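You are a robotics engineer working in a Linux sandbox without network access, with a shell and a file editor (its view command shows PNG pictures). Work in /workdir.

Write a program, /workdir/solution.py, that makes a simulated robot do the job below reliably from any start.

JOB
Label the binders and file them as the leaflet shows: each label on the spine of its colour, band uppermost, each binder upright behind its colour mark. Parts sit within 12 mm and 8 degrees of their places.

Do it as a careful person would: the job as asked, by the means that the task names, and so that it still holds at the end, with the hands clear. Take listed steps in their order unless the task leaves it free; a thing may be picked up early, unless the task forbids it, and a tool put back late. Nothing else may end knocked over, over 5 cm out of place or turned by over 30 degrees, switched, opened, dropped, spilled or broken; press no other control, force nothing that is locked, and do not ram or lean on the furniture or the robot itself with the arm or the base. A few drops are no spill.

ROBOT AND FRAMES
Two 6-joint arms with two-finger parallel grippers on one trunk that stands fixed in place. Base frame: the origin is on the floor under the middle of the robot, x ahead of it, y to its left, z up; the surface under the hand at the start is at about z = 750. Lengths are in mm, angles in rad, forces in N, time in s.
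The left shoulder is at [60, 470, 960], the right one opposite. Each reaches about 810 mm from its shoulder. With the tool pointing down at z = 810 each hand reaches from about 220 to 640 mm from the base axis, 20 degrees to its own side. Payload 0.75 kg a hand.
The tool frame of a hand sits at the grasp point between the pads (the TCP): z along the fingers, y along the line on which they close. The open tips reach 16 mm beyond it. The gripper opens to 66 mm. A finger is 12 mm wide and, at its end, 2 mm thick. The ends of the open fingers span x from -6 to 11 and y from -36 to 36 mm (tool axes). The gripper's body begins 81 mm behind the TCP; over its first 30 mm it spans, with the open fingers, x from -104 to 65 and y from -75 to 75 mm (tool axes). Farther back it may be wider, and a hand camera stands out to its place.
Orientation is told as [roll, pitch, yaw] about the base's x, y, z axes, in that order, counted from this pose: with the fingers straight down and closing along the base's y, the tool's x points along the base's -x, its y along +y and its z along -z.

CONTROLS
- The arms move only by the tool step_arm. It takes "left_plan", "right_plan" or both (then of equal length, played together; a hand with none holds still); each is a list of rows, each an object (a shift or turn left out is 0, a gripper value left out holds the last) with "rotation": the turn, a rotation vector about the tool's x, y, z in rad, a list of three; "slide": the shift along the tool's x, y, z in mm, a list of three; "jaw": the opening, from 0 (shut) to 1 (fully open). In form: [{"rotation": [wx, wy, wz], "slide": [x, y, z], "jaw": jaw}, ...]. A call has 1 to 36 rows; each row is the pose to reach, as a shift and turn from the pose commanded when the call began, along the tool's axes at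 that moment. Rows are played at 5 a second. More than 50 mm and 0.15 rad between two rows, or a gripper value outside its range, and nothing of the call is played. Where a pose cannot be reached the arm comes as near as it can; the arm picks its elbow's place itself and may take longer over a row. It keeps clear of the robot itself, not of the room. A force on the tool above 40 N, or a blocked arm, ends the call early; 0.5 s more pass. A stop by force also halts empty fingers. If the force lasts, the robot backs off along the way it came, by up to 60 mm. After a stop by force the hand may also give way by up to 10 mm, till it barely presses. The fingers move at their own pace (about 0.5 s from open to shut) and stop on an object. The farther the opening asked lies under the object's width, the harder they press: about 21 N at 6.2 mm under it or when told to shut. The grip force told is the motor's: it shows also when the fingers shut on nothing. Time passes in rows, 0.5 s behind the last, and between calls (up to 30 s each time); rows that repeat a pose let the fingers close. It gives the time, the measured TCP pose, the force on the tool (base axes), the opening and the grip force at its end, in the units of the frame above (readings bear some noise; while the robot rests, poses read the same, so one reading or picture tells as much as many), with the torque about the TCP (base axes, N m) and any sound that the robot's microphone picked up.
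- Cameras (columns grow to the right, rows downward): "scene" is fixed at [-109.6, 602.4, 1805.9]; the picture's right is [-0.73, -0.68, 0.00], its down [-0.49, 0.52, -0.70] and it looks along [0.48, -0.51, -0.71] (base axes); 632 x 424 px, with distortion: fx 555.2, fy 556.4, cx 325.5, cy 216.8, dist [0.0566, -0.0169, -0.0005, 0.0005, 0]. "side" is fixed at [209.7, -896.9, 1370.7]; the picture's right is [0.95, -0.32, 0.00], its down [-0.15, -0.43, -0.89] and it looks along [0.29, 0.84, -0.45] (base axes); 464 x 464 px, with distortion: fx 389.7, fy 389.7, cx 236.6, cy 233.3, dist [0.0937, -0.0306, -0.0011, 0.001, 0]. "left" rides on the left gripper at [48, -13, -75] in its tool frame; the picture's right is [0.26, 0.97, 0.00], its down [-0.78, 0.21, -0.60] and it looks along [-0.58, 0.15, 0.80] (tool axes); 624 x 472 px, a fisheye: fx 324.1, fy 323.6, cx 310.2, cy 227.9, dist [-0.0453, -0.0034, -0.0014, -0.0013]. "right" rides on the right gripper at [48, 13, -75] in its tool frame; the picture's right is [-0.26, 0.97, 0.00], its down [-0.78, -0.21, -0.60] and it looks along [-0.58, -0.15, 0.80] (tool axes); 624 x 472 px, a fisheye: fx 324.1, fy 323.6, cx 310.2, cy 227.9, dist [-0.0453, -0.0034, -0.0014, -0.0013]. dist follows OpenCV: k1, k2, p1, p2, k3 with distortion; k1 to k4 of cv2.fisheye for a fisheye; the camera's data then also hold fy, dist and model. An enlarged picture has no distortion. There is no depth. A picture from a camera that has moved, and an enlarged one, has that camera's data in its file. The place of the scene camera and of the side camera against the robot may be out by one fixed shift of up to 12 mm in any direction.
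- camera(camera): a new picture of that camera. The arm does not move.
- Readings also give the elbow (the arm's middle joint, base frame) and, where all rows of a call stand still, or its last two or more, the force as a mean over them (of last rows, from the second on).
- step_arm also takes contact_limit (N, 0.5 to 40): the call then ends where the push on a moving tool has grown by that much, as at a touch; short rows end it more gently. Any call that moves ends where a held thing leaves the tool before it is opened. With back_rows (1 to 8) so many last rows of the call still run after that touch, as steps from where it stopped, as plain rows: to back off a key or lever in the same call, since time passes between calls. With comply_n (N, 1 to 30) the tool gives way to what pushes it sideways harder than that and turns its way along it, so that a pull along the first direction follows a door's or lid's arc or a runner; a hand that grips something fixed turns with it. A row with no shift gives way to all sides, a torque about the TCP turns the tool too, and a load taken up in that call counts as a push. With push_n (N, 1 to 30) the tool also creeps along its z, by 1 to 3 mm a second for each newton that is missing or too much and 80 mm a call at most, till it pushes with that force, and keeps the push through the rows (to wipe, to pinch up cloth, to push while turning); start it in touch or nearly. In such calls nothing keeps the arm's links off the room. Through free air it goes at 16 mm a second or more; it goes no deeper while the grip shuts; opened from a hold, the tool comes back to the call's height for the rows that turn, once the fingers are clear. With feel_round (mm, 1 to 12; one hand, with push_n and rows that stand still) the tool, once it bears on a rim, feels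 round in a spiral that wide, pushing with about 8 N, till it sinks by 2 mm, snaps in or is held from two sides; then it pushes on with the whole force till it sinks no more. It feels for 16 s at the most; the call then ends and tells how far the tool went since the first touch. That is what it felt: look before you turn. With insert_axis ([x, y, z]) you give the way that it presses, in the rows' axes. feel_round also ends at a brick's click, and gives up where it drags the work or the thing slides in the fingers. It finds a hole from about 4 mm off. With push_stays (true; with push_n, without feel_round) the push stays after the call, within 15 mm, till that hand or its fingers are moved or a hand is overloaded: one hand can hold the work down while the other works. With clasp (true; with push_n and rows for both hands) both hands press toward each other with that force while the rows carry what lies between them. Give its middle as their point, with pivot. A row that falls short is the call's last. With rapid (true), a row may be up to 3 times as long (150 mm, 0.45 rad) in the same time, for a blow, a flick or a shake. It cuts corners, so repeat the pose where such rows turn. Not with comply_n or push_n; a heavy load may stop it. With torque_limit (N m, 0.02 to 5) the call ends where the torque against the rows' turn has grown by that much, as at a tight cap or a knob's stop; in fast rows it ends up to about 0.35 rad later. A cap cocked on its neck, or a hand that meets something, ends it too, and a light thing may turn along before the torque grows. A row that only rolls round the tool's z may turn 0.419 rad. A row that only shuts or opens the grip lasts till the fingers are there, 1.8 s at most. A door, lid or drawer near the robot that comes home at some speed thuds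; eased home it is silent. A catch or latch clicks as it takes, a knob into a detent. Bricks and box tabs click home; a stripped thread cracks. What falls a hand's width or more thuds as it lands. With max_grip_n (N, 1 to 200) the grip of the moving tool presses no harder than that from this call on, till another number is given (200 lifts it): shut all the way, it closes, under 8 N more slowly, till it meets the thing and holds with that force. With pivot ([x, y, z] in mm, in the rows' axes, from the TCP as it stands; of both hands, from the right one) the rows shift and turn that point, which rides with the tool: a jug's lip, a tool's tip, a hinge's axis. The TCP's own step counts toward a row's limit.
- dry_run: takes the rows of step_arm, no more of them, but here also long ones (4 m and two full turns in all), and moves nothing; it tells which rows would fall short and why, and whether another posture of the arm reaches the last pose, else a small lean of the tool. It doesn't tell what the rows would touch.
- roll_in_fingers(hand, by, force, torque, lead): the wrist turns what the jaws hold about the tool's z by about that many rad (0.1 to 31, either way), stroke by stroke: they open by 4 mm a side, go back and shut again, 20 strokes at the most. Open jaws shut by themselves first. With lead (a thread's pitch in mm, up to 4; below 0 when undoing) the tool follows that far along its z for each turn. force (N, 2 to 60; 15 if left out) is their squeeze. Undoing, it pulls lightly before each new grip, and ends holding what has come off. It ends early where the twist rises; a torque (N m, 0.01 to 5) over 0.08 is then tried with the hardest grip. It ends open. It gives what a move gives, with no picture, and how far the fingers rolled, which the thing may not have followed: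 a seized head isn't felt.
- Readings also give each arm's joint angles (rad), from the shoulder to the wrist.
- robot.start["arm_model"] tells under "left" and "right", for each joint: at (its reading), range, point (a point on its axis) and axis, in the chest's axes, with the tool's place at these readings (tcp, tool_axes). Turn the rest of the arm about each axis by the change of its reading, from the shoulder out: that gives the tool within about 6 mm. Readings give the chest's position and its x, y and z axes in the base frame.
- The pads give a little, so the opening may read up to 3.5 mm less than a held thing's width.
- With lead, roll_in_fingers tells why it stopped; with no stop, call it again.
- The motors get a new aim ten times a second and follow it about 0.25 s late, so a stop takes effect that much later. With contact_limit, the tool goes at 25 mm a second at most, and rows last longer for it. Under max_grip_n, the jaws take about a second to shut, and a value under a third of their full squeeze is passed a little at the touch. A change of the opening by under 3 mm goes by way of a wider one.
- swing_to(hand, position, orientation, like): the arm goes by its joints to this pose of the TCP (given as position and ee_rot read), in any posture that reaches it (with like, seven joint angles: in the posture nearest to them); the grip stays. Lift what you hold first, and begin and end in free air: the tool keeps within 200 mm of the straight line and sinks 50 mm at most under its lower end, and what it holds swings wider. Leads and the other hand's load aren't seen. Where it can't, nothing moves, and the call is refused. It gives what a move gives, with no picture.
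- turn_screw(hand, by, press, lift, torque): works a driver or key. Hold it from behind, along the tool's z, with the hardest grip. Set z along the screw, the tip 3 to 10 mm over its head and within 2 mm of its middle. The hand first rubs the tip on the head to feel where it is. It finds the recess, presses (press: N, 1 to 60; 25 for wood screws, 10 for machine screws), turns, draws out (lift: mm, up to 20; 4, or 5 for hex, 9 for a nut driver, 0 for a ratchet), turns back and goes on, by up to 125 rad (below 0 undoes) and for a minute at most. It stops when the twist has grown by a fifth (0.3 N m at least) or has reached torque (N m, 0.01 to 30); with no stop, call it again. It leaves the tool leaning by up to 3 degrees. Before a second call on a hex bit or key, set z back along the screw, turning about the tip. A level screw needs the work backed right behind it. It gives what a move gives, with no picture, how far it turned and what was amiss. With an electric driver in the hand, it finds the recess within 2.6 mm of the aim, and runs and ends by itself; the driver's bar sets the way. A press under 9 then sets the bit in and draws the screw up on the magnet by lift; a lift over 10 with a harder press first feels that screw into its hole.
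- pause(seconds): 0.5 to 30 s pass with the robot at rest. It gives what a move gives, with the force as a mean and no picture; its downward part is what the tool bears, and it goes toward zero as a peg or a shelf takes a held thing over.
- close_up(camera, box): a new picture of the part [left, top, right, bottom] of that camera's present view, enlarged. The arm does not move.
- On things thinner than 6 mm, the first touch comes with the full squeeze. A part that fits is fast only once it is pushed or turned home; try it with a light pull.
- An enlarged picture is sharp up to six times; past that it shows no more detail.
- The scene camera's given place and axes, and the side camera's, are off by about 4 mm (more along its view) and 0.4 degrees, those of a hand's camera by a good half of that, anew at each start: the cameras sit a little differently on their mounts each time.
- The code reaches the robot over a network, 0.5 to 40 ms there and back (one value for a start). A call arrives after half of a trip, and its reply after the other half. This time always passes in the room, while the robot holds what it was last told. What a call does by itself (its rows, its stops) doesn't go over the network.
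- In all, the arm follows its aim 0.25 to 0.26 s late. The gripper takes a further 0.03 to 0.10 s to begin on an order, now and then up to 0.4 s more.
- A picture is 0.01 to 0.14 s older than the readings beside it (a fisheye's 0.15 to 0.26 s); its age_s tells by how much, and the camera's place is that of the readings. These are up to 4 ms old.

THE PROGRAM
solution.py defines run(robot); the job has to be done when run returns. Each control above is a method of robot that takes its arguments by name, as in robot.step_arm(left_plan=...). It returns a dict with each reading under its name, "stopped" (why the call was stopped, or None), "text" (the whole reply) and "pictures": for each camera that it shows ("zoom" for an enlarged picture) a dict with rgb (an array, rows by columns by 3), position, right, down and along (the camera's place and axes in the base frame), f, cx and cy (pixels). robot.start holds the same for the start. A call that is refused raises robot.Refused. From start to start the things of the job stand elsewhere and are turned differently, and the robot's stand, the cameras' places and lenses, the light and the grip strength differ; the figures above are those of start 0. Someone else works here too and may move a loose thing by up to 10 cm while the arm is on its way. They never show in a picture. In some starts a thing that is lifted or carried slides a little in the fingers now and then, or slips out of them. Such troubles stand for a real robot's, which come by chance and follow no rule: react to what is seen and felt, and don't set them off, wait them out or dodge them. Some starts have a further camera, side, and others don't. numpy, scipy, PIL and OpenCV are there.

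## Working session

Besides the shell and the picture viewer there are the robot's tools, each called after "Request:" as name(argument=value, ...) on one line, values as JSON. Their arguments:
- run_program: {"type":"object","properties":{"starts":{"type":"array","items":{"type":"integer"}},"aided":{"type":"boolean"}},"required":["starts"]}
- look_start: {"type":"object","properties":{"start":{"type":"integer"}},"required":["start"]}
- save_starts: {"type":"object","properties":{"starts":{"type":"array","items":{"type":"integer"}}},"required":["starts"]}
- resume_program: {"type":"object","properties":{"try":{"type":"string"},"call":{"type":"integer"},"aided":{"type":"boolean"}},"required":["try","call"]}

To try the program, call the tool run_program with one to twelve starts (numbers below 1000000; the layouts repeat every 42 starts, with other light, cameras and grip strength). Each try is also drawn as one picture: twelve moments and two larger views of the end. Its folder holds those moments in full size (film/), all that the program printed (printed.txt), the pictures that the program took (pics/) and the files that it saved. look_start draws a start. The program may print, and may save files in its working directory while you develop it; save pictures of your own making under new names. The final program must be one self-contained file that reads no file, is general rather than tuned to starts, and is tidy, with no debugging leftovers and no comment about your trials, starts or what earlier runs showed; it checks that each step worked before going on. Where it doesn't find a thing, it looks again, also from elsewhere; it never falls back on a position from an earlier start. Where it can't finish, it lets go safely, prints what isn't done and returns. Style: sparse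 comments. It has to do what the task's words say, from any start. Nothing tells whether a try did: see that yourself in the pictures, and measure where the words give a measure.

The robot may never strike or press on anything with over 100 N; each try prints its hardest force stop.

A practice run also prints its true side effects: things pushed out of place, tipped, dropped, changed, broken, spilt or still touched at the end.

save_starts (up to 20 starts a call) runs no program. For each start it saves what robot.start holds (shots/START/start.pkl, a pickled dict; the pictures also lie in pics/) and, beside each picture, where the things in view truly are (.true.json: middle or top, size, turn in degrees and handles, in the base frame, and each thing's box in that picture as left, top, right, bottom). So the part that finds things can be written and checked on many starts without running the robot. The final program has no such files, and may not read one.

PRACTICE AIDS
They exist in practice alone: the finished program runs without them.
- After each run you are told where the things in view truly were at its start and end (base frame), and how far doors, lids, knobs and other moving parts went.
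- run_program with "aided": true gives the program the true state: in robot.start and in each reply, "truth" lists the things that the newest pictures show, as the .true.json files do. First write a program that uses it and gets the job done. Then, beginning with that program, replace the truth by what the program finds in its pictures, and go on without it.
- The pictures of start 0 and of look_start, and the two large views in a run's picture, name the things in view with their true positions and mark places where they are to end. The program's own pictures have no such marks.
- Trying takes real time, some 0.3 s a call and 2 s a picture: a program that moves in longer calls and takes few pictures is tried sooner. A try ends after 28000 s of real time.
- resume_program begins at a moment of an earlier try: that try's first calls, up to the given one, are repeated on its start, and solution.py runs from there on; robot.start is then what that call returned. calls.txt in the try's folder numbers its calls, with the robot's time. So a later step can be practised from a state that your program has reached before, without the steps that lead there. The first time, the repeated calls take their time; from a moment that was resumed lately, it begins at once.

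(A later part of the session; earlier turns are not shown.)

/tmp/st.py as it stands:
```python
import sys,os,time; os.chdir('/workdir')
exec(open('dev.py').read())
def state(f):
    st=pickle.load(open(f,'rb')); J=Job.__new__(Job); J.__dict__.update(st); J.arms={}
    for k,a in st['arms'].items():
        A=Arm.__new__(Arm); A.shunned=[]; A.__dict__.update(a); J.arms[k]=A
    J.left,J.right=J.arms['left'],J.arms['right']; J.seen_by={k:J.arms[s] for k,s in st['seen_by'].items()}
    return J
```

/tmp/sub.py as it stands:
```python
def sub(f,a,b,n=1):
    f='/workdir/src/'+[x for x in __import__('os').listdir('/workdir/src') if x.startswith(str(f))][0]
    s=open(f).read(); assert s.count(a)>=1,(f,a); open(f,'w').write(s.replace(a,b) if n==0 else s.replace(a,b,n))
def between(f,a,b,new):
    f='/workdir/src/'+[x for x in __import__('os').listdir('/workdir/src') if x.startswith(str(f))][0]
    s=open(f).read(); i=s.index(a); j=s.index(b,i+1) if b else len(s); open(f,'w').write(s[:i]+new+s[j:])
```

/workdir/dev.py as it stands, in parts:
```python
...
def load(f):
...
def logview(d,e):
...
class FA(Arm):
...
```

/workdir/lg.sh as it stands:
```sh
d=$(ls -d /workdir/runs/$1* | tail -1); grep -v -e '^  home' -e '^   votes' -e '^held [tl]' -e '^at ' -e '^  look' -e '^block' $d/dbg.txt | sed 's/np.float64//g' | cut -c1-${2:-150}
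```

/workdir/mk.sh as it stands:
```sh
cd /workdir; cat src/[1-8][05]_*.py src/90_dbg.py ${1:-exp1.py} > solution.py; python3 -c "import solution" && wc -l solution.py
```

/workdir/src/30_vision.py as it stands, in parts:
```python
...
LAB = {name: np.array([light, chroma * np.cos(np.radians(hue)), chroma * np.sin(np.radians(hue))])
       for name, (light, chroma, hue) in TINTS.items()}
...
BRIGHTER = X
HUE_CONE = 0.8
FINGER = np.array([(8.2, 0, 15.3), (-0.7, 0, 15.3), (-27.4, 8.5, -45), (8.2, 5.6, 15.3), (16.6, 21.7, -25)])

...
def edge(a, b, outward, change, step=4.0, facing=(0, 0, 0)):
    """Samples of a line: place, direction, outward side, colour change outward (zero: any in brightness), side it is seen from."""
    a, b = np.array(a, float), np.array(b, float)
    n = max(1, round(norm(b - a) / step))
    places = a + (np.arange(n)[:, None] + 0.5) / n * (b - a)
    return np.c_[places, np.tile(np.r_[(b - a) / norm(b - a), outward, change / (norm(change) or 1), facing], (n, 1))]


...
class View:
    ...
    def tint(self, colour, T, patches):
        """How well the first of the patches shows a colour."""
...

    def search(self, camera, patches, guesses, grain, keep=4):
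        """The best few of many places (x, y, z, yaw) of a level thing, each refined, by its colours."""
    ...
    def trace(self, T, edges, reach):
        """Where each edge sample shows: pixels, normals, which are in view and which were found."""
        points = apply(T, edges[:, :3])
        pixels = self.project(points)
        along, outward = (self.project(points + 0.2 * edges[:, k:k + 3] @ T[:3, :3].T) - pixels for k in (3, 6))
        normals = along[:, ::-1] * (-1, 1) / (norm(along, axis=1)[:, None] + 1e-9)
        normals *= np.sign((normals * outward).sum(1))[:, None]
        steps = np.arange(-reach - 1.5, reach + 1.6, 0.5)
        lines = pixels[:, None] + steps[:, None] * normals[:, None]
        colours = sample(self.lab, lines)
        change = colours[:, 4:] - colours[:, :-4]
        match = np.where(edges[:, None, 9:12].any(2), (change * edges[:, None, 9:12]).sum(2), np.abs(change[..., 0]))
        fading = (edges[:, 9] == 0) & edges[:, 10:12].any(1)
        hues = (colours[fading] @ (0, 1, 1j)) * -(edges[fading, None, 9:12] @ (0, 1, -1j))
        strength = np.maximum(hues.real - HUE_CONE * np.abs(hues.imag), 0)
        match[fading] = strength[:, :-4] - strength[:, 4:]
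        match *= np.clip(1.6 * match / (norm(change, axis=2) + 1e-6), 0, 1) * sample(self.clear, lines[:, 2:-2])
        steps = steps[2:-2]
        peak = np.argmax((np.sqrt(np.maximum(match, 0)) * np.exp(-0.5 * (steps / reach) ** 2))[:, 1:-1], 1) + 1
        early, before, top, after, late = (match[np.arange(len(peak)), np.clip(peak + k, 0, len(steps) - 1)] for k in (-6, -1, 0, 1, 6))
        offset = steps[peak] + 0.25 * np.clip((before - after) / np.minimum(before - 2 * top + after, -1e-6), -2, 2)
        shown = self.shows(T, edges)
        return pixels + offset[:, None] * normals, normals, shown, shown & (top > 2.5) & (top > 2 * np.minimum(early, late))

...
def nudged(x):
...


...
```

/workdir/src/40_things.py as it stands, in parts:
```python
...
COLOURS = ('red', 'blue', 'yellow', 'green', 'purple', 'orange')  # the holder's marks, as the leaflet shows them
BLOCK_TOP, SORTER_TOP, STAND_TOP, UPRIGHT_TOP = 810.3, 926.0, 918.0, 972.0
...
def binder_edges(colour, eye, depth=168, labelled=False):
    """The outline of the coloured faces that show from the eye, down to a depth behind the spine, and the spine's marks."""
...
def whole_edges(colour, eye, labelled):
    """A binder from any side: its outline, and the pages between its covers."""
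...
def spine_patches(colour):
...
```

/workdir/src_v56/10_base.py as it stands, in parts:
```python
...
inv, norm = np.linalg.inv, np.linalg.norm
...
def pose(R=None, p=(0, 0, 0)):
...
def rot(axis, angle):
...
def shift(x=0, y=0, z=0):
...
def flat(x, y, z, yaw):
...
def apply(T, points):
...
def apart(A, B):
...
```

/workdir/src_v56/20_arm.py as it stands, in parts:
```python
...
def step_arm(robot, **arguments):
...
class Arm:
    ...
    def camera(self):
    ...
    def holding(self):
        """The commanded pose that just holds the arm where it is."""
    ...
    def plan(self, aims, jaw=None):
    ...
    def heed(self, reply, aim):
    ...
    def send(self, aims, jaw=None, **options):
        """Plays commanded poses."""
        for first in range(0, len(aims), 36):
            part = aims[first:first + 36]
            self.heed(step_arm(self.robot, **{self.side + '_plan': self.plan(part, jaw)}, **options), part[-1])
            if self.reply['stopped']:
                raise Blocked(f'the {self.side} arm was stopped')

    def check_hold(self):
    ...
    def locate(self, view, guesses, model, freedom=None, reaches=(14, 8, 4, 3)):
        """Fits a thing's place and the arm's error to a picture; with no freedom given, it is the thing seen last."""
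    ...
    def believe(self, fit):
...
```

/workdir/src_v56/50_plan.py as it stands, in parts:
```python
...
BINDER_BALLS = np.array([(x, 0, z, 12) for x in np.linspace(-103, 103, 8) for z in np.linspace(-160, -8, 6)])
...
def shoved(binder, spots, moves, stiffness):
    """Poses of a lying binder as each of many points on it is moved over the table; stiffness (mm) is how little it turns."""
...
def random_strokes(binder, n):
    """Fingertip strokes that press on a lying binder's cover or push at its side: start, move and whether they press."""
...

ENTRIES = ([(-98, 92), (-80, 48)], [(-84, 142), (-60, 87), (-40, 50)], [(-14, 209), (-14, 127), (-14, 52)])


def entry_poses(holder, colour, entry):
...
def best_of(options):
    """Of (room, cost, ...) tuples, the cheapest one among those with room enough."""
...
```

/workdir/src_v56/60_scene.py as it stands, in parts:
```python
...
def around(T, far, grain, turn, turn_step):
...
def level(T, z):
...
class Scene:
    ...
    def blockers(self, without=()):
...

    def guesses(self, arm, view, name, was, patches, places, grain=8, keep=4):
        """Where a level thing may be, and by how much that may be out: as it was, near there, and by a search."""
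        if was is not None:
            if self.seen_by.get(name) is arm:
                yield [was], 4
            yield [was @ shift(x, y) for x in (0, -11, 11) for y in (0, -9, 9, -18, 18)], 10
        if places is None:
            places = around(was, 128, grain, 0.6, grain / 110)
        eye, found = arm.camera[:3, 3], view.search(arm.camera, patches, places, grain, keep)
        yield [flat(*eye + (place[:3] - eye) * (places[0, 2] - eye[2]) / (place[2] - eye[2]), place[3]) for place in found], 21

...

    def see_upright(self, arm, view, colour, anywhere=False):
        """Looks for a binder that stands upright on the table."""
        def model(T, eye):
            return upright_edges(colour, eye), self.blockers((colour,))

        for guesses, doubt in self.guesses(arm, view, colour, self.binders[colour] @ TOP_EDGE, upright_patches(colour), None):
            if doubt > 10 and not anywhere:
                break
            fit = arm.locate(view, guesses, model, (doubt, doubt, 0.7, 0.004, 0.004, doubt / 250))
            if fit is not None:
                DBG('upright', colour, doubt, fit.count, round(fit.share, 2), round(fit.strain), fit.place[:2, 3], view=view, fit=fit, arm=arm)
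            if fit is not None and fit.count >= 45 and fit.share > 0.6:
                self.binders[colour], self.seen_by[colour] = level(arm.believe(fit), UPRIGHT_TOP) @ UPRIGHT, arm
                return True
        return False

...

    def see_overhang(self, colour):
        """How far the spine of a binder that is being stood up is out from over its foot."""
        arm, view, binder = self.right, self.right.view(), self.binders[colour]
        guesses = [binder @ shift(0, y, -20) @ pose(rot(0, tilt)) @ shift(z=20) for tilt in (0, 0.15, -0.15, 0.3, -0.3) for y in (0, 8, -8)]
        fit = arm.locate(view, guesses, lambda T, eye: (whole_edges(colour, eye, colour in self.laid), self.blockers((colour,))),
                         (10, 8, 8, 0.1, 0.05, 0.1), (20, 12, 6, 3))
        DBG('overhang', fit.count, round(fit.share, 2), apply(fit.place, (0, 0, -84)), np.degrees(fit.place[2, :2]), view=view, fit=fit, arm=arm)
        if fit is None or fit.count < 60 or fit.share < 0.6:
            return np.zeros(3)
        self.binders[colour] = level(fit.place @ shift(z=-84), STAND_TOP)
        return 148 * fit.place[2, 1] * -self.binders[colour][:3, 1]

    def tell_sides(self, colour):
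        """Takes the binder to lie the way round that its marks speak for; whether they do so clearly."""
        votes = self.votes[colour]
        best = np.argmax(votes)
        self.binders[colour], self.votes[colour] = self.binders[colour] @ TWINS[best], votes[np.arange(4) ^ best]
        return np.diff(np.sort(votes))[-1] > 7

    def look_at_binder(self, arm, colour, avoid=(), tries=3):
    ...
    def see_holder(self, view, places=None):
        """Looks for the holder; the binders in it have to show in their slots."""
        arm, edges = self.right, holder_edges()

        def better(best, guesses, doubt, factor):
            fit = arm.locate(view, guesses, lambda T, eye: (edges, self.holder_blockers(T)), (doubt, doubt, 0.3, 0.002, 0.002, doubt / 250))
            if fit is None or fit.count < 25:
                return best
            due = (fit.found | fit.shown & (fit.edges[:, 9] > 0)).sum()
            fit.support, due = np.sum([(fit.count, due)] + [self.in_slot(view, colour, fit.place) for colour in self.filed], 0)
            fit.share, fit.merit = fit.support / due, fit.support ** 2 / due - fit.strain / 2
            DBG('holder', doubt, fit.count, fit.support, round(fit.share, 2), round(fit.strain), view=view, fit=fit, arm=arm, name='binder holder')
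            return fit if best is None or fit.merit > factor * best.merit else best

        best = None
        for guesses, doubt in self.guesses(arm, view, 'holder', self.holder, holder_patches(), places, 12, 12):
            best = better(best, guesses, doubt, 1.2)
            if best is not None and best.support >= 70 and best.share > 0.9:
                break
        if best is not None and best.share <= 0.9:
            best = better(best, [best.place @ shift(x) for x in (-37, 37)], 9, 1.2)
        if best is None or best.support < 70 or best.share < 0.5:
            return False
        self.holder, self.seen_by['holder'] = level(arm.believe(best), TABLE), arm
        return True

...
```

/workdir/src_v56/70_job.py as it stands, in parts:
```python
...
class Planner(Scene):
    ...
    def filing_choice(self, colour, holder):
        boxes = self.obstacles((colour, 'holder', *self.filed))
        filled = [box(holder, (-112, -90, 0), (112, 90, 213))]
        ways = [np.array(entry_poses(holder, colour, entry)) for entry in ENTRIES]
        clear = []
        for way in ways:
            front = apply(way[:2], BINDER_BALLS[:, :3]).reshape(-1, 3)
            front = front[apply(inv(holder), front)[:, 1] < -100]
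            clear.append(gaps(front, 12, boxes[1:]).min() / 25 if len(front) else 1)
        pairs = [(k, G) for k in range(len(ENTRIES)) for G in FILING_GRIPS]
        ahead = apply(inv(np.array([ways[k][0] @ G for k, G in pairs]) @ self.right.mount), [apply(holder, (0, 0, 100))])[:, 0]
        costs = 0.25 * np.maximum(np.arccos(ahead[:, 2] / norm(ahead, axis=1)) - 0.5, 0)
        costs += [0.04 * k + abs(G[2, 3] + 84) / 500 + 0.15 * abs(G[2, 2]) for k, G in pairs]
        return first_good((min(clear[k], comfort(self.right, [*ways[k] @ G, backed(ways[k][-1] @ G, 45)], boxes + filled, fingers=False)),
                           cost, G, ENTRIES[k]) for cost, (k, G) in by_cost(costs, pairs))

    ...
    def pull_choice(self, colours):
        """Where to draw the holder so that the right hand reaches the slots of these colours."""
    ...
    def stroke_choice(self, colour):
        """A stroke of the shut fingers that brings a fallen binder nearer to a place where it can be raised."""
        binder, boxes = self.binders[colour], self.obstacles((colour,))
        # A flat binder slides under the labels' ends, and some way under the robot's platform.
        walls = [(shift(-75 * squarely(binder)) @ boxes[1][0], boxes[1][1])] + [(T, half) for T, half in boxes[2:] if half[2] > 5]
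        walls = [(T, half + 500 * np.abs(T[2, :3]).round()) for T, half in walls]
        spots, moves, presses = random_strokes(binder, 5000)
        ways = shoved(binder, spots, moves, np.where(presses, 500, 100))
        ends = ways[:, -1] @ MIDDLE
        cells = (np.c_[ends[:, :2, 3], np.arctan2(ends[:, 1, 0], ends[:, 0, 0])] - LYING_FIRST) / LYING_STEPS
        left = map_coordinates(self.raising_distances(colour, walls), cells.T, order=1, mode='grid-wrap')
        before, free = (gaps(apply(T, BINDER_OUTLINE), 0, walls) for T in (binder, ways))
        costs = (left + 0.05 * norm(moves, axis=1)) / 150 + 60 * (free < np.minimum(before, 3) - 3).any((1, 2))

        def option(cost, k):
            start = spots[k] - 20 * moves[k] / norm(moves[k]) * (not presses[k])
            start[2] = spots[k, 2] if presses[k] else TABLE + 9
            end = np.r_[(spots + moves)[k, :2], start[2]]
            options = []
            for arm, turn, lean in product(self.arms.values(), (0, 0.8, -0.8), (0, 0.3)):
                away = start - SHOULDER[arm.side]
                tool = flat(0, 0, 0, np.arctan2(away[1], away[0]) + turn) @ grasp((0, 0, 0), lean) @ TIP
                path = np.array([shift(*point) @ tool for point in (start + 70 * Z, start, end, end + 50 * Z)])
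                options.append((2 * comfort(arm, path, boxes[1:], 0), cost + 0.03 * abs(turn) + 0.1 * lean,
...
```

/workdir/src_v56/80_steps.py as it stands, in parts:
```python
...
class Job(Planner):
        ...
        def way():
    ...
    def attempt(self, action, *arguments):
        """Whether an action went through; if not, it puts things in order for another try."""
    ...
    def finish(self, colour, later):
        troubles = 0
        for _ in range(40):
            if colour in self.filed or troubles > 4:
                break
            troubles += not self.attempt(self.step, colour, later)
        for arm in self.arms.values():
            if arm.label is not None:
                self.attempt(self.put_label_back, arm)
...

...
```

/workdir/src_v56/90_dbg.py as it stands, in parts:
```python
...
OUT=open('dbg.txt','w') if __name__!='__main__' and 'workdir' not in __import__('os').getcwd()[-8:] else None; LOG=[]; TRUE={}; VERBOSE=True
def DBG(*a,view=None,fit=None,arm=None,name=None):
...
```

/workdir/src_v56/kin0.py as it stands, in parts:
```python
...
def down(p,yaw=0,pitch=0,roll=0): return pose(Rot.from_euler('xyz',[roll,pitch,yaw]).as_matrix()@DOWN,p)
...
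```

View /workdir/v/a.png

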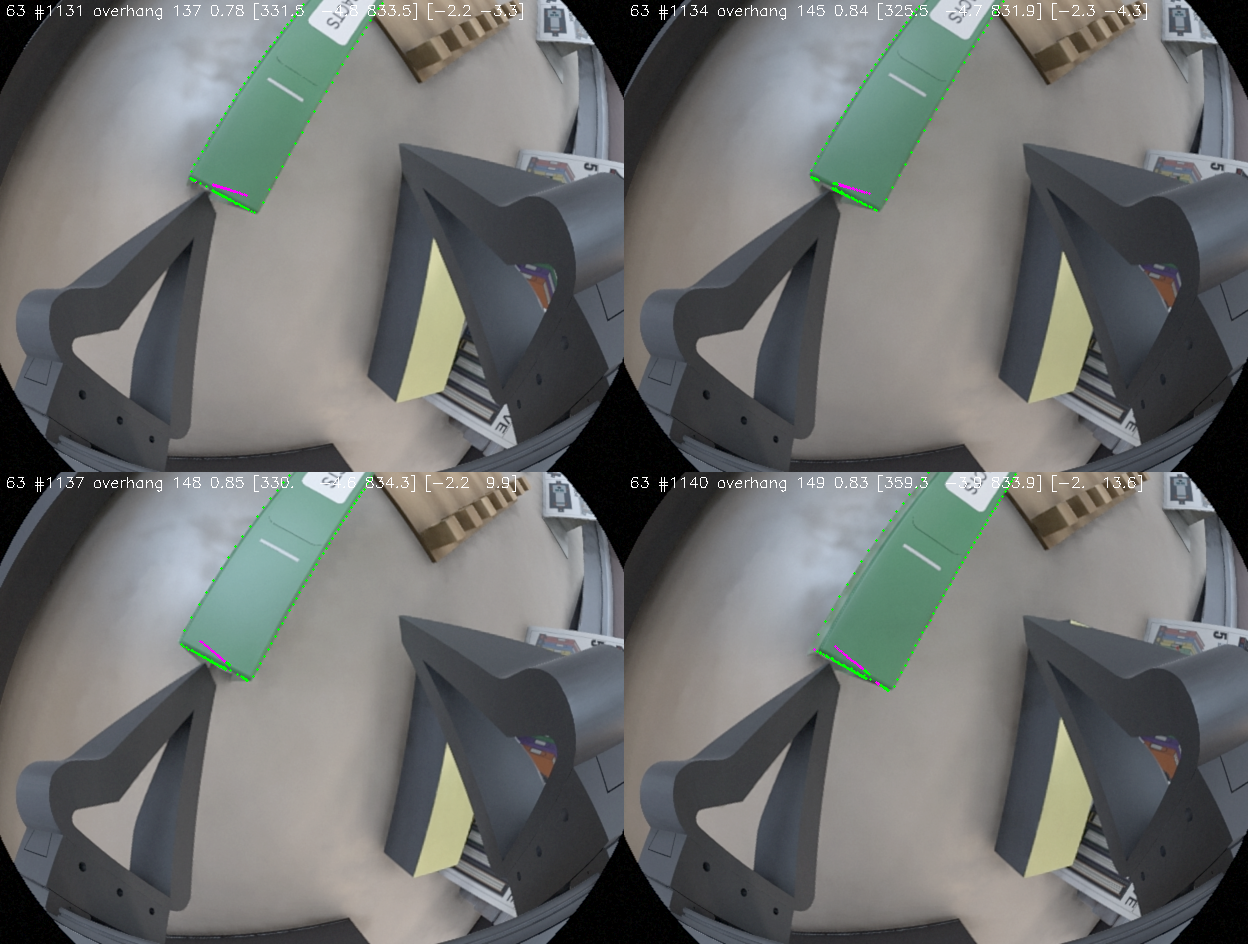

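```bash
cd /workdir; python3 - <<'E'
exec(open('/tmp/sub.py').read())
sub(30,"hues.real - HUE_CONE * np.abs","hues.real - 0.8 * np.abs")
sub(30,"HUE_CONE = 0.8\n","")
sub(30,"""    \"\"\"Samples of a line: place, direction, outward side, colour change outward (zero: any in brightness), side it is seen from.\"\"\"
""","""    \"\"\"Samples of a line: place, direction, outward side, colour change outward, side that it is seen from.

    No change stands for any change in brightness; one without brightness, for the fading of the opposite hue.\"\"\"
""")
between(60,"    def guesses(self","    def see_upright",'''    def guesses(self, arm, view, name, was, patches, places, grain=8, keep=4, along=(0, -11, 11)):
        """Where a level thing may be, and by how much that may be out: as it was, near there, and by a search."""
        if was is not None:
            if self.seen_by.get(name) is arm:
                yield [was], 4
            yield [was @ shift(x, y) for x in along for y in (0, -9, 9, -18, 18)], 10
        if places is None:
            places = around(was, 128, grain, 0.6, grain / 110)
        eye, found = arm.camera[:3, 3], view.search(arm.camera, patches, places, grain, keep)
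        yield [flat(*eye + (place[:3] - eye) * (places[0, 2] - eye[2]) / (place[2] - eye[2]), place[3]) for place in found], 21

    def see_binder(self, arm, view, colour, places=None):
        """Looks for a binder that stands spine up."""
        was, best = self.binders.get(colour), None
        height = SORTER_TOP if was is None else was[2, 3]

        def model(T, eye):
            return binder_edges(colour, eye, 100 if height == SORTER_TOP else 168, colour in self.laid), self.blockers((colour,))

        def mistaken(place):
            match = {kind: view.tint(kind, inv(arm.camera) @ place, spine_patches(kind)) for kind in COLOURS}
            return any(apart(T, place)[0] < 15 and match[other] > match[colour] for other, T in self.binders.items())

        along = (0, -11, 11, -24, 24, -38, 38)
        for guesses, doubt in self.guesses(arm, view, colour, was, spine_patches(colour), places, along=along):
            fit = arm.locate(view, guesses, model, (doubt, doubt, 0.7, 0.03, 0.004, doubt / 250))
            if fit is None or mistaken(fit.place):
                continue
            on_ring = fit.agree[norm(fit.edges[:, :2] - (-71, 0), axis=1) < 8].sum()
            across = fit.agree[np.abs(fit.edges[:, 3]) < 0.5].sum()
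            DBG('binder', colour, doubt, fit.count, round(fit.share, 2), on_ring, across, round(fit.strain), view=view, fit=fit, arm=arm, name=colour + ' binder')
            needed = 22 if best is None else 1.3 * best.count * best.share
            if fit.count * fit.share >= needed and fit.share > (0.5 if doubt < 5 else 0.6) and across >= 8:
                if was is not None or on_ring >= 14:
                    best = fit
            if best is not None and best.share > 0.72:
                break
        if best is not None:
            self.binders[colour], self.seen_by[colour] = level(arm.believe(best), height), arm
        return best is not None

''')
between(60,"    def see_overhang","    def tell_sides",'''    def see_overhang(self, colour):
        """How far the spine of a binder that is being stood up is out from over its foot, if that shows clearly."""
        arm, view, binder = self.right, self.right.view(), self.binders[colour]

        def model(T, eye):
            return whole_edges(colour, eye, colour in self.laid), self.blockers((colour,))

        def fitted(tilts, freedom):
            guesses = [binder @ shift(0, y, -20) @ pose(rot(0, tilt)) @ shift(z=20) for tilt in tilts for y in (0, 8, -8)]
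            return arm.locate(view, guesses, model, (10, 8, 8, freedom, 0.05, 0.1), (20, 12, 6, 3))

        plumb, fit = fitted((0, 0.05, -0.05), 0.015), fitted((0, 0.15, -0.15, 0.3, -0.3), 0.1)
        DBG('overhang', plumb.count, round(plumb.share, 2), fit.count, round(fit.share, 2), apply(fit.place, (0, 0, -84)), np.degrees(fit.place[2, :2]), view=view, fit=fit, arm=arm)
        if fit is None or plumb is None or fit.count < 60 or fit.share < max(0.6, plumb.share + 0.15):
            return np.zeros(3)
        self.binders[colour] = level(fit.place @ shift(z=-84), STAND_TOP)
        return 148 * fit.place[2, 1] * -self.binders[colour][:3, 1]

''')
sub(60,"""        if best is None or best.support < 70 or best.share < 0.5:
            return False
""","""        if best is None or best.share < 0.5:
            return False
        if best.support < (50 if self.holder is not None and apart(best.place, self.holder)[0] < 8 else 70):
            return False
""")
sub(20,"""            self.heed(step_arm(self.robot, **{self.side + '_plan': self.plan(part, jaw)}, **options), part[-1])
""","""            self.heed(step_arm(self.robot, **{self.side + '_plan': self.plan(part, jaw)}, **options), part[-1])
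            if 'push_n' in options:
                self.aim[2, 3] = self.holding()[2, 3] - options['push_n']
""")
sub(70,"""        costs = (left + 0.05 * norm(moves, axis=1)) / 150 + 60 * (free < np.minimum(before, 3) - 3).any((1, 2))
""","""        costs = (left + 0.05 * norm(moves, axis=1)) / 150 + 60 * (free < np.minimum(before, 3) - 3).any((1, 2))
        if abs(binder[2, 1]) < 0.94:
            # Fingertips slide off a steep cover; pushed along, a leaning binder slips down.
            costs += 3 * presses + (norm(moves, axis=1) < 70)
""")
sub(80,"""            if colour in self.filed or troubles > 4:
                break
            troubles += not self.attempt(self.step, colour, later)
""","""            if colour in self.filed or troubles > 7:
                break
            troubles += not self.attempt(self.step, colour, later)
        if colour not in self.filed and colour not in self.binders:
            self.attempt(self.find_binder, colour)
""")
sub(80,"for _ in range(40):","for _ in range(50):")
E
cat > /tmp/t2.py <<'E'
exec(open('/tmp/st.py').read())
import io; OUT=None
for d in sorted(glob.glob('runs/0[45]*')):
    if not os.path.exists(d+'/log.pkl') or 'overhang' not in open(d+'/dbg.txt').read(): continue
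    for e in pickle.load(open(d+'/log.pkl','rb')):
        if e['tag'][0]!='overhang': continue
        A=FA(e); v=logview(d,e); J=Job.__new__(Job); J.right=A; A.view=lambda: v; J.filed=set()
        col=max(COLOURS,key=lambda c: np.abs(e['edges'][:,10:12]@(-LAB[c][1:]/norm(LAB[c][1:]))).max())
        J.laid={col:1} if not (np.abs(e['edges'][:,0]-2.3)<0.7).sum()>8 else {}
        T=e['place']@inv(nudged(e['x'][9:])); J.binders={col:level(T@shift(z=-20),STAND_TOP)}
        print(d[5:],col,e['tag'][1:3],e['tag'][4],end=' -> '); print('     ',J.see_overhang(col))
E
python3 /tmp/t2.py
```

```text
041_start33 red (184, np.float64(0.89)) [  0.9 -14.7] -> overhang 103 0.49 184 0.89 [ 384.2 -152.5  836.4] [  0.7 -14.8]  #92
      [37.8  5.5  0. ]
041_start33 red (54, np.float64(0.53)) [ -1.  -26.6] -> overhang 38 0.34 52 0.52 [ 327.2 -189.   846.8] [ -0.5 -26.6]  #95
      [0. 0. 0.]
041_start33 red (43, np.float64(0.46)) [-0.9 -0.8] -> overhang 38 0.49 38 0.49 [ 290.6 -209.6  832.8] [0.4 0.6]  #98
      [0. 0. 0.]
042_start33 red (202, np.float64(0.91)) [3.8 3.1] -> overhang 188 0.85 188 0.85 [ 311.7 -164.8  845.6] [3.5 3.4]  #94
      [0. 0. 0.]
042_start33 red (159, np.float64(0.77)) [-0.1  2.1] -> overhang 175 0.85 172 0.83 [ 313.1 -163.2  835.9] [-0.1  2. ]  #97
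      [0. 0. 0.]
043_start33 red (160, np.float64(0.76)) [0.1 2.2] -> overhang 166 0.78 158 0.75 [ 303.3 -140.   835.2] [0.1 2.2]  #96
      [0. 0. 0.]
048_start14 orange (56, np.float64(0.27)) [ -0.1 -21.6] -> overhang 15 0.11 56 0.29 [376.7 -47.4 848.5] [ -2.3 -21.8]  #139
      [0. 0. 0.]
048_start14 orange (142, np.float64(0.82)) [-0.   1.9] -> overhang 138 0.79 131 0.77 [424.3 -52.7 835.4] [-0.1  1.7]  #176
      [0. 0. 0.]
049_start27 orange (73, np.float64(0.41)) [-3.  16.9] -> overhang 47 0.32 57 0.32 [311.4 -39.9 830.6] [-3.  16.6]  #316
      [0. 0. 0.]
049_start27 orange (29, np.float64(0.18)) [  2.9 -23.3] -> overhang 91 0.41 92 0.48 [251.  -52.5 843.9] [-11.3 -25.6]  #365
      [0. 0. 0.]
050_start27 orange (159, np.float64(0.95)) [-1.   1.5] -> overhang 165 0.99 165 0.98 [298.2 -33.3 840. ] [-1.3  2.2]  #315
      [0. 0. 0.]
056_start63 green (137, np.float64(0.78)) [-2.2 -3.3] -> overhang 138 0.69 116 0.67 [331.5  -2.6 833.9] [-3.  -3.1]  #1131
      [0. 0. 0.]
056_start63 green (145, np.float64(0.84)) [-2.3 -4.3] -> overhang 141 0.84 102 0.99 [344.7  -3.1 833.5] [-2.7 11.1]  #1134
      [0. 0. 0.]
056_start63 green (148, np.float64(0.85)) [-2.2  9.9] -> overhang 135 0.69 148 0.85 [330.1  -4.6 834.2] [-2.2  9.9]  #1137
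      [-25.5  -0.9  -0. ]
056_start63 green (149, np.float64(0.83)) [-2.  13.6] -> overhang 126 0.67 124 0.72 [336.8  -4.4 834. ] [-2.4 -4.7]  #1140
      [0. 0. 0.]
056_start63 green (113, np.float64(0.67)) [-0.2  1.4] -> overhang 141 0.66 140 0.65 [405.9 -26.4 834.3] [-0.8  0.3]  #1195
      [0. 0. 0.]
```

```bash
cd /workdir; python3 - <<'E'
exec(open('/tmp/sub.py').read())
sub(60,"fit.count < 60 or fit.share < max(0.6, plumb.share + 0.15)","fit.share < 0.6 or fit.count < max(60, 1.35 * plumb.count)")
sub(50,"""ENTRIES = ([(-98, 92), (-80, 48)], [(-84, 142), (-60, 87), (-40, 50)], [(-14, 209), (-14, 127), (-14, 52)])
""","""ENTRIES = ([(-98, 92), (-80, 48)], [(-84, 142), (-60, 87), (-40, 50)], [(-14, 209), (-14, 127), (-14, 52)])
LONG_ENTRIES = [[first, *entry] for first, entry in zip(((-185, 110), (-185, 165), (-14, 236)), ENTRIES)]
""")
sub(70,"""        ways = [np.array(entry_poses(holder, colour, entry)) for entry in ENTRIES]
""","""        hemmed_in = self.filed & set(COLOURS[COLOURS.index(colour)::self.near_side][1:])
        entries = LONG_ENTRIES if hemmed_in else ENTRIES
        ways = [np.array(entry_poses(holder, colour, entry)) for entry in entries]
""")
sub(70,"range(len(ENTRIES))","range(len(entries))")
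sub(70,"cost, G, ENTRIES[k])","cost, G, entries[k])")
E
grep -n "near_side" src/*.py | cut -c1-170; cat res.sh exp_res.py exp1.py
```

```text
src/60_scene.py:34:        self.home, self.near_side, self.filed_when_drawn = None, 1, 0
src/70_job.py:69:        hemmed_in = self.filed & set(COLOURS[COLOURS.index(colour)::self.near_side][1:])
src/70_job.py:94:                        0.1 * abs(G[2, 2] + 0.7), G) for G in WALL_GRIPS[self.near_side])
src/70_job.py:99:            target = self.holder @ shift(*rot(2, turn)[:, 0] * far * self.near_side)
src/80_steps.py:13:        self.near_side = 1 if apply(inv(self.holder), SHOULDER['right'])[0] > 0 else -1
src/80_steps.py:476:        order = COLOURS[::self.near_side]
# res.sh "run_dir/state.pkl ..." [stop]
cat > exp2.py <<E
$(cat /workdir/exp_res.py)
class Done(Exception): pass
def run(robot):
    def off(f):
        st=pickle.load(open('/workdir/runs/'+f,'rb'))
        return sum(norm(fk(s,a['q'])[:3,3]-robot.start[s+'_position']) for s,a in st['arms'].items())
    f='/workdir/runs/'+min('$1'.split(),key=off); d=f.rsplit('/',1)[0]+'/'; S=restore(robot,f)
    order=COLOURS[::S.near_side]; c=[c for c in order if c not in S.filed][0]
    S.places_on_block.update(S.labels); S.places_on_block.setdefault(c,(set(range(6))-set(S.labels.values()) or {0}).pop())
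    if f.endswith('dropped.pkl'):
        e=[e for e in pickle.load(open(d+'log.pkl','rb')) if e['tag'][0]=='around'][0]; c=e['tag'][1]
        S.last_seen[c+' label'*(c in S.binders)]=e['place']
    def stop(*a): raise Done
    for name in '$2'.split(): setattr(S,name,stop)
    step=S.step
    def stepping(*a):
        snapshot(S,f'step{S.robot.n}.pkl'); DBG('-- step',S.robot.n); step(*a)
    S.step=stepping
    try:
        if hasattr(S,'trouble'):
            kind,d=S.trouble; t=Exception.__new__(globals()[kind]); t.__dict__.update(d); del S.trouble
            if 'arm' in d: t.arm=S.arms[d['arm']]
            S.attempt(S.recover,t)
        S.finish(c,[k for k in order if k!=c and k not in S.filed]); print('filed',S.filed)
    except Done: print('reached',S.robot.n)
    except Exception as e:
        import traceback; print(traceback.format_exc()[-900:])
    finally: dump()
E
bash /workdir/mk.sh exp2.py
def restore(robot,path):
    st=pickle.load(open(path,'rb')); J=Job(Spy(robot)); J.robot.n=st['n']
    J.robot.start=dict(robot.start,pictures=pickle.load(open('/workdir/shots/0/start.pkl','rb'))['pictures'])
    for A in st['arms'].values(): A['waiting']=False
    for k,v in st.items():
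        if k=='arms':
            for side,d in v.items(): J.arms[side].__dict__.update(d)
        elif k=='seen_by': J.seen_by={a:J.arms[b] for a,b in v.items()}
        elif k!='n': setattr(J,k,v)
    return J
def run(robot):
    S=Job(Spy(robot))
    try:
        S.work(); print('filed',len(S.filed),*S.left_undone())
    finally: dump()
```

```bash
cd /workdir; python3 - <<'E'
exec(open('/tmp/sub.py').read())
sub(70,"apply(way[:2], BINDER_BALLS","apply(way[:-4], BINDER_BALLS")
E
cat > /tmp/t1.py <<'E'
exec(open('/tmp/st.py').read())
J=state('runs/056_start63/state1277.pkl'); A=J.right
print(J.filing_choice('green',J.holder)[::3])
t=time.time(); r,_,T=J.pull_choice(['green']); print(r,T[:3,3],J.holder[:3,3],time.time()-t); print(J.filing_choice('green',T)[::3])
J=state('runs/056_start63/state839.pkl'); J.binders['green']=J.last_seen['green']; print(J.binders['green'])
r=J.stroke_choice('green'); print(r[:2],r[2].side,r[3][:,:3,3],r[4])
E
python3 /tmp/t1.py; bash res.sh "056_start63/state839.pkl"
```

```text
(np.float64(0.68), [(-185, 165), (-84, 142), (-60, 87), (-40, 50)])
-0.8133269563512233 [ 492.3 -429.4  750. ] [ 522.2 -431.9  750. ] 0.5204484462738037
(np.float64(0.68), [(-185, 165), (-84, 142), (-60, 87), (-40, 50)])
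[[ -0.    0.6  -0.8 152.9]
 [ -1.    0.    0.   -8.3]
 [  0.    0.8   0.6 865.1]
 [  0.    0.    0.    1. ]]
(2.0, np.float64(3.057161950147649)) right [[ 260.4  -58.7  878.4]
 [ 260.4  -58.7  808.4]
 [ 364.2 -180.8  808.4]
 [ 364.2 -180.8  858.4]] True
2573 solution.py
```

```bash
cd /workdir; cat > /tmp/t1.py <<'E'
exec(open('/tmp/st.py').read())
J=state('runs/056_start63/state839.pkl'); J.binders['green']=J.last_seen['green']
fg=first_good
def first_good(options):
    import inspect
    if inspect.stack()[1].function!='stroke_choice': return fg(options)
    L=list(options)
    for o in [o for o in L if not o[4]][:14]: print(np.round(o[:2],2),o[2].side,o[3][1:3,:3,3].ravel())
    print(len(L),sum(not o[4] for o in L))
    return best_of(L)
J.stroke_choice('green')
s,m,p=random_strokes(J.binders['green'],5000); print(len(s),p.sum(),s[~p][:12],m[~p][:12])
E
python3 /tmp/t1.py
```

```text
147 0
1307 449 [[ 282.9   -5.1  758.6]
 [ 283.     4.3  758.5]
 [ 282.5  -75.6  759.6]
 [ 283.5   85.   757.4]
 [ 267.6 -121.3  772.1]
 [ 282.4  -80.1  759.6]
 [ 282.8  -25.8  758.9]
 [ 282.9   -6.8  758.6]
 [ 283.3   59.7  757.7]
 [ 282.6  -45.3  759.2]
 [ 282.4  -90.9  759.8]
 [ 282.8  -23.7  758.9]] [[ -36.8   14.4    0. ]
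 [ -39.2   10.8    0. ]
 [-113.    20.1    0. ]
 [-109.9  -19.6    0. ]
 [  -9.6  126.9    0. ]
 [ -68.7   18.4    0. ]
 [ -49.2  -11.6    0. ]
 [-142.4    3.1    0. ]
 [-116.7   28.7    0. ]
 [ -19.    -9.3    0. ]
 [-136.9   25.8    0. ]
 [-106.    42.5    0. ]]
```

```bash
cd /workdir; python3 - <<'E'
exec(open('/tmp/sub.py').read())
sub(70,"""        ways = shoved(binder, spots, moves, np.where(presses, 500, 100))
""","""        steep = abs(binder[2, 1]) < 0.94
        ways = shoved(binder, spots, moves, np.where(presses | steep, 500, 100))
""")
sub(70,"        if abs(binder[2, 1]) < 0.94:\n","        if steep:\n")
E
python3 /tmp/t1.py | head -16;  bash res.sh "056_start63/state839.pkl"
```

```text
[1.5 0.5] left [259.  115.2 774.3 331.1 -22.5 774.3]
[1.7 0.7] left [257.2 115.3 774.3 320.4  -8.  774.3]
[1.3 0.7] left [260.9 116.1 774.3 319.5 -35.1 774.3]
[1.9 0.8] left [262.7 115.1 774.3 324.9  -2.5 774.3]
[2.  1.3] left [266.1 115.9 774.3 312.6   1.1 774.3]
[1.7 1.3] left [261.5 116.6 774.3 305.8 -24.7 774.3]
[1.8 1.5] left [260.1 115.2 774.3 301.9  34.2 774.3]
[1.4 1.5] left [262.2 116.9 774.3 300.  -40.5 774.3]
[1.5 2. ] left [265.8 117.1 774.3 295.  -38.2 774.3]
[1.9 2.3] left [264.6 117.2 774.3 289.2 -23.6 774.3]
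[1.9 2.3] right [ 260.7 -136.2  774.3  300.9  -52.8  774.3]
[2.  2.7] left [263.5 115.4 774.3 301.5  36.6 774.3]
[1.4 2.8] left [267.  117.4 774.3 285.2 -49.3 774.3]
[2. 3.] left [268.4 117.3 774.3 282.2   4.6 774.3]
192 45
1307 449 [[ 282.9   -5.1  758.6]
2574 solution.py
```

Request:
resume_program(try="056_start63", call=839, aided=true)

```text
start 63: the program ran to its end; ended at 1394 s after 135 calls; force stops 1, the hardest at 52 N; side effects: none; picture: runs/057_start63/film.png
truly, at the start (base frame, mm): binder holder middle [547.0, -435.0, 845.0], turned 23.0 degrees; red binder middle [414.0, 231.0, 842.0], turned -115.0 degrees; red spine label middle [512.0, -46.0, 810.0], turned -67.0 degrees; blue binder middle [469.0, 351.0, 842.0], turned -115.0 degrees; blue spine label middle [553.0, -146.0, 810.0], turned -67.0 degrees; yellow binder middle [377.0, 151.0, 842.0], turned -115.0 degrees; yellow spine label middle [498.0, -13.0, 810.0], turned -67.0 degrees; green binder middle [451.0, 311.0, 842.0], turned -115.0 degrees; green spine label middle [567.0, -179.0, 810.0], turned -67.0 degrees; purple binder middle [396.0, 191.0, 842.0], turned -115.0 degrees; purple spine label middle [526.0, -80.0, 810.0], turned -67.0 degrees; orange binder middle [432.0, 271.0, 842.0], turned -115.0 degrees; orange spine label middle [539.0, -113.0, 810.0], turned -67.0 degrees; slotted sorter middle [423.0, 251.0, 775.0], turned -115.0 degrees; label block middle [556.0, -86.0, 780.0], turned -67.0 degrees; leaflet middle [712.0, -28.0, 889.0], turned -88.0 degrees
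truly, at the end (base frame, mm): binder holder middle [523.0, -431.0, 845.0], turned 25.0 degrees; red binder middle [442.0, -467.0, 867.0], turned 25.0 degrees; red spine label middle [477.0, -544.0, 906.0], turned 25.0 degrees; blue binder middle [473.0, -452.0, 867.0], turned 25.0 degrees; blue spine label middle [508.0, -529.0, 906.0], turned 25.0 degrees; yellow binder middle [509.0, -436.0, 867.0], turned 26.0 degrees; yellow spine label middle [545.0, -513.0, 904.0], turned 26.0 degrees; green binder middle [541.0, -418.0, 867.0], turned 27.0 degrees; green spine label middle [578.0, -493.0, 903.0], turned 27.0 degrees; purple binder middle [571.0, -402.0, 867.0], turned 25.0 degrees; purple spine label middle [607.0, -479.0, 904.0], turned 25.0 degrees; orange binder middle [610.0, -387.0, 867.0], turned 25.0 degrees; orange spine label middle [646.0, -463.0, 902.0], turned 25.0 degrees; label block middle [556.0, -87.0, 780.0], turned -67.0 degrees; leaflet middle [712.0, -28.0, 889.0], turned -88.0 degrees; paper cup middle [675.0, -668.0, 803.0], turned 90.0 degrees
filed {'green', 'blue', 'red', 'yellow', 'purple', 'orange'}
```

```bash
cd /workdir; bash lg.sh 057 130 | grep -v '^played' | head -70; bash mk.sh
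```

```text
-- step 839 
binder green 21 3 0.27 0 1 0 | err [410.    2.6] 112.1 #842
   search -137.0 -137.0 -137.0 -137.0 -137.0 -137.0 -137.0 -137.0 
anyhow green 173 0.96 0 [219.9 -13.6 806. ] [  0.9 -79.6 -60.6]  #842
anyhow green 108 1.0 1 [220.7 -12.4 811.2] [ -0.1 -80.8 -58.9]  #845
found green [220.7 -12.4 811.2] [-0.1 80.8 58.9] [ 34. -20.   0. -32.] 
   true ('green binder', [224.0, -10.0, 809.0], -180.0, 90) 
-- step 845 
restand -9 
shove 1.3631459620827227 left [263.9 112.9 774.3] [336.  -24.8 774.3] [ 278.  -129.6  811.2] -2.865396822075711 
anyhow green 159 0.84 0 [214.1  -8.  811.1] [ 1.7 80.1 59.8]  #849
anyhow green 120 0.9 0 [213.4  -8.9 810.4] [ 0.1 79.9 60.1]  #852
touch l 1204.7 [259.6 117.5 775.8] e [2.9 1.2 1.5] 0.5 F [0.1 1.3 6.8] o 0.0 26.0  ['stops so far: 1, the hardest at 52 N'] 
shoved l 1209.0 [327.9 -22.1 776.5] e [-0.9 -0.8  2.2] 0.5 F [-6.4 12.   2.8] o 0.0 25.5  ['stops so far: 1, the hardest at 52 N']
anyhow green 85 0.31 1 [ 272.9 -133.7  785.2] [ 3.6 72.  69.3]  #863
-- step 863 
binder green 21 0 0.0 0 0 0 | err [ 69.3 129.3] -129.6 #867
   search -70.0 -70.0 -70.0 -70.0 -70.0 -70.0 -70.0 -70.0 
anyhow green 113 0.53 0 [ 269.5 -122.6  761. ] [   0.1 -100.    -0. ]  #867
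anyhow green 142 0.68 0 [ 268.3 -130.9  761.1] [   0.1 -100.    -0. ]  #867
anyhow green 147 0.86 0 [ 271.5 -132.8  761. ] [   0. -100.   -0.]  #870
found green [ 271.5 -132.8  761. ] [ -0. 100.   0.] [ 12.   0.   0. -32.] 
   true ('green binder', [274.0, -129.0, 761.0], 2.0, 90) 
-- step 870 
restand -1 
shove 2.0 right [ 272.3 -164.7  787.3] [ 352.5 -174.4  787.3] [ 351.3 -142.5  761. ] 0.6426243795081634 
anyhow green 87 0.97 0 [ 271.5 -131.4  761. ] [  0. 100.  -0.]  #873
touch r 1255.5 [ 274.  -162.2  788.6] e [1.7 1.2 1.3] 0.5 F [ 0.9  0.4 11.1] o 0.0 23.9  ['stops so far: 1, the hardest at 52 N'] 
shoved r 1258.0 [ 350.3 -164.   789.1] e [-2.2  9.   1.8] 1.5 F [-7.4 -3.4 10.3] o 0.0 24.2  ['stops so far: 1, the hardest at 52 
anyhow green 166 0.86 0 [ 347.9 -131.7  760.9] [  0. 100.   0.]  #885
   turned 0.39007447738256645 
   true ('green binder', [350.0, -132.0, 761.0], 2.0, 90) 
-- step 885 
restand -1 
anyhow green 102 0.99 0 [ 331.8 -133.3  761. ] [  0. 100.   0.]  #889
beside l 1275.0 [312.1 -10.2 788.3] e [-0.6 -0.1  0.1] 0.1 F [-2.9  3.   2.8] o 65.9 0.0  ['stops so far: 1, the hardest at 52 N']
anyhow green 118 0.74 1 [ 354.8 -128.7  760.8] [ -0.1 100.    0.1]  #897
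anyhow green 106 0.85 1 [ 350.9 -129.3  761.3] [  0.1 100.   -0.1]  #900
beside r 1285.1 [ 278.2 -230.7  788. ] e [-0.5  0.2 -0.1] 0.3 F [-1.  -0.8 -0.5] o 65.9 0.1  ['stops so far: 1, the hardest at 52 
overhang 141 0.88 139 0.87 [ 357.5 -124.7  836.4] [ 0.1 -3.9]  #909
   true ('green binder', [360.0, -125.0, 835.0], 165.0, 90) 
anyhow green 266 0.97 1 [ 352.  -130.2  834. ] [  0.   0. 100.]  #916
-- step 916 
stand [ 370. -208.  972.] 120.0 
binder green 4 66 0.65 0 29 0 | err [-2.  -2.3] 0.1 #919
binder green 10 68 0.66 0 29 0 | err [-2.  -1.8] 0.4 #919
binder green 21 47 0.43 6 4 0 | err [ -28.3 -110.1] 0.4 #919
down r 1340.6 [ 395.2 -251.8  959.7] e [-0.7  1.   1.8] 0.3 F [ 0.1 -0.2  5.8] o 21.5 33.1  ['stops so far: 1, the hardest at 52 N
upright green 4 241 0.82 0 [ 371.8 -207. ]  #935
   true ('green spine label', [415.0, -278.0, 897.0], 30.0, 90) ('green binder', [373.0, -205.0, 861.0], 30.0, 0) 
-- step 935 
filing 0.68 -58.4350288425444 -45.0 [(-185, 165), (-84, 142), (-60, 87), (-40, 50)] 
upright green 4 101 0.97 1 [ 371.4 -206.1]  #938
holder 10 47 414 0.7 0 | err [-4.1  5.2] 1.3 #946
holder 21 93 169 0.25 0 | err [93.2 51.1] 0.5 #946
holder 9 52 193 0.38 0 | err [-39.9 -13.2] 1.3 #946
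holder glimpse 58 0.62 0 | err [-4.8  5.2] 1.4 #949
   true ('green binder', [620.0, -579.0, 1026.0], 26.0, 2) ('binder holder', [523.0, -431.0, 845.0], 25.0, 0) 
entering r 1387.3 [ 509.4 -368.  1020.7] e [ 1.3 -4.3  3.3] 0.7 F [-6.8 -7.1 -3.1] o 21.5 33.1  ['stops so far: 1, the hardest at 
down r 1390.7 [ 510.2 -366.   978.9] e [ 0.7  0.4 10.6] 1.1 F [ 3.1  2.1 12.2] o 21.5 33.2  ['stops so far: 1, the hardest at 52 N
holder glimpse 1 0.05 1 | err [-1.9  2.6] 1.9 #974
filed green 157 164 
   true ('green binder', [541.0, -418.0, 867.0], 27.0, 0) ('binder holder', [523.0, -431.0, 845.0], 25.0, 0) ('green spine label',
2542 solution.py
```

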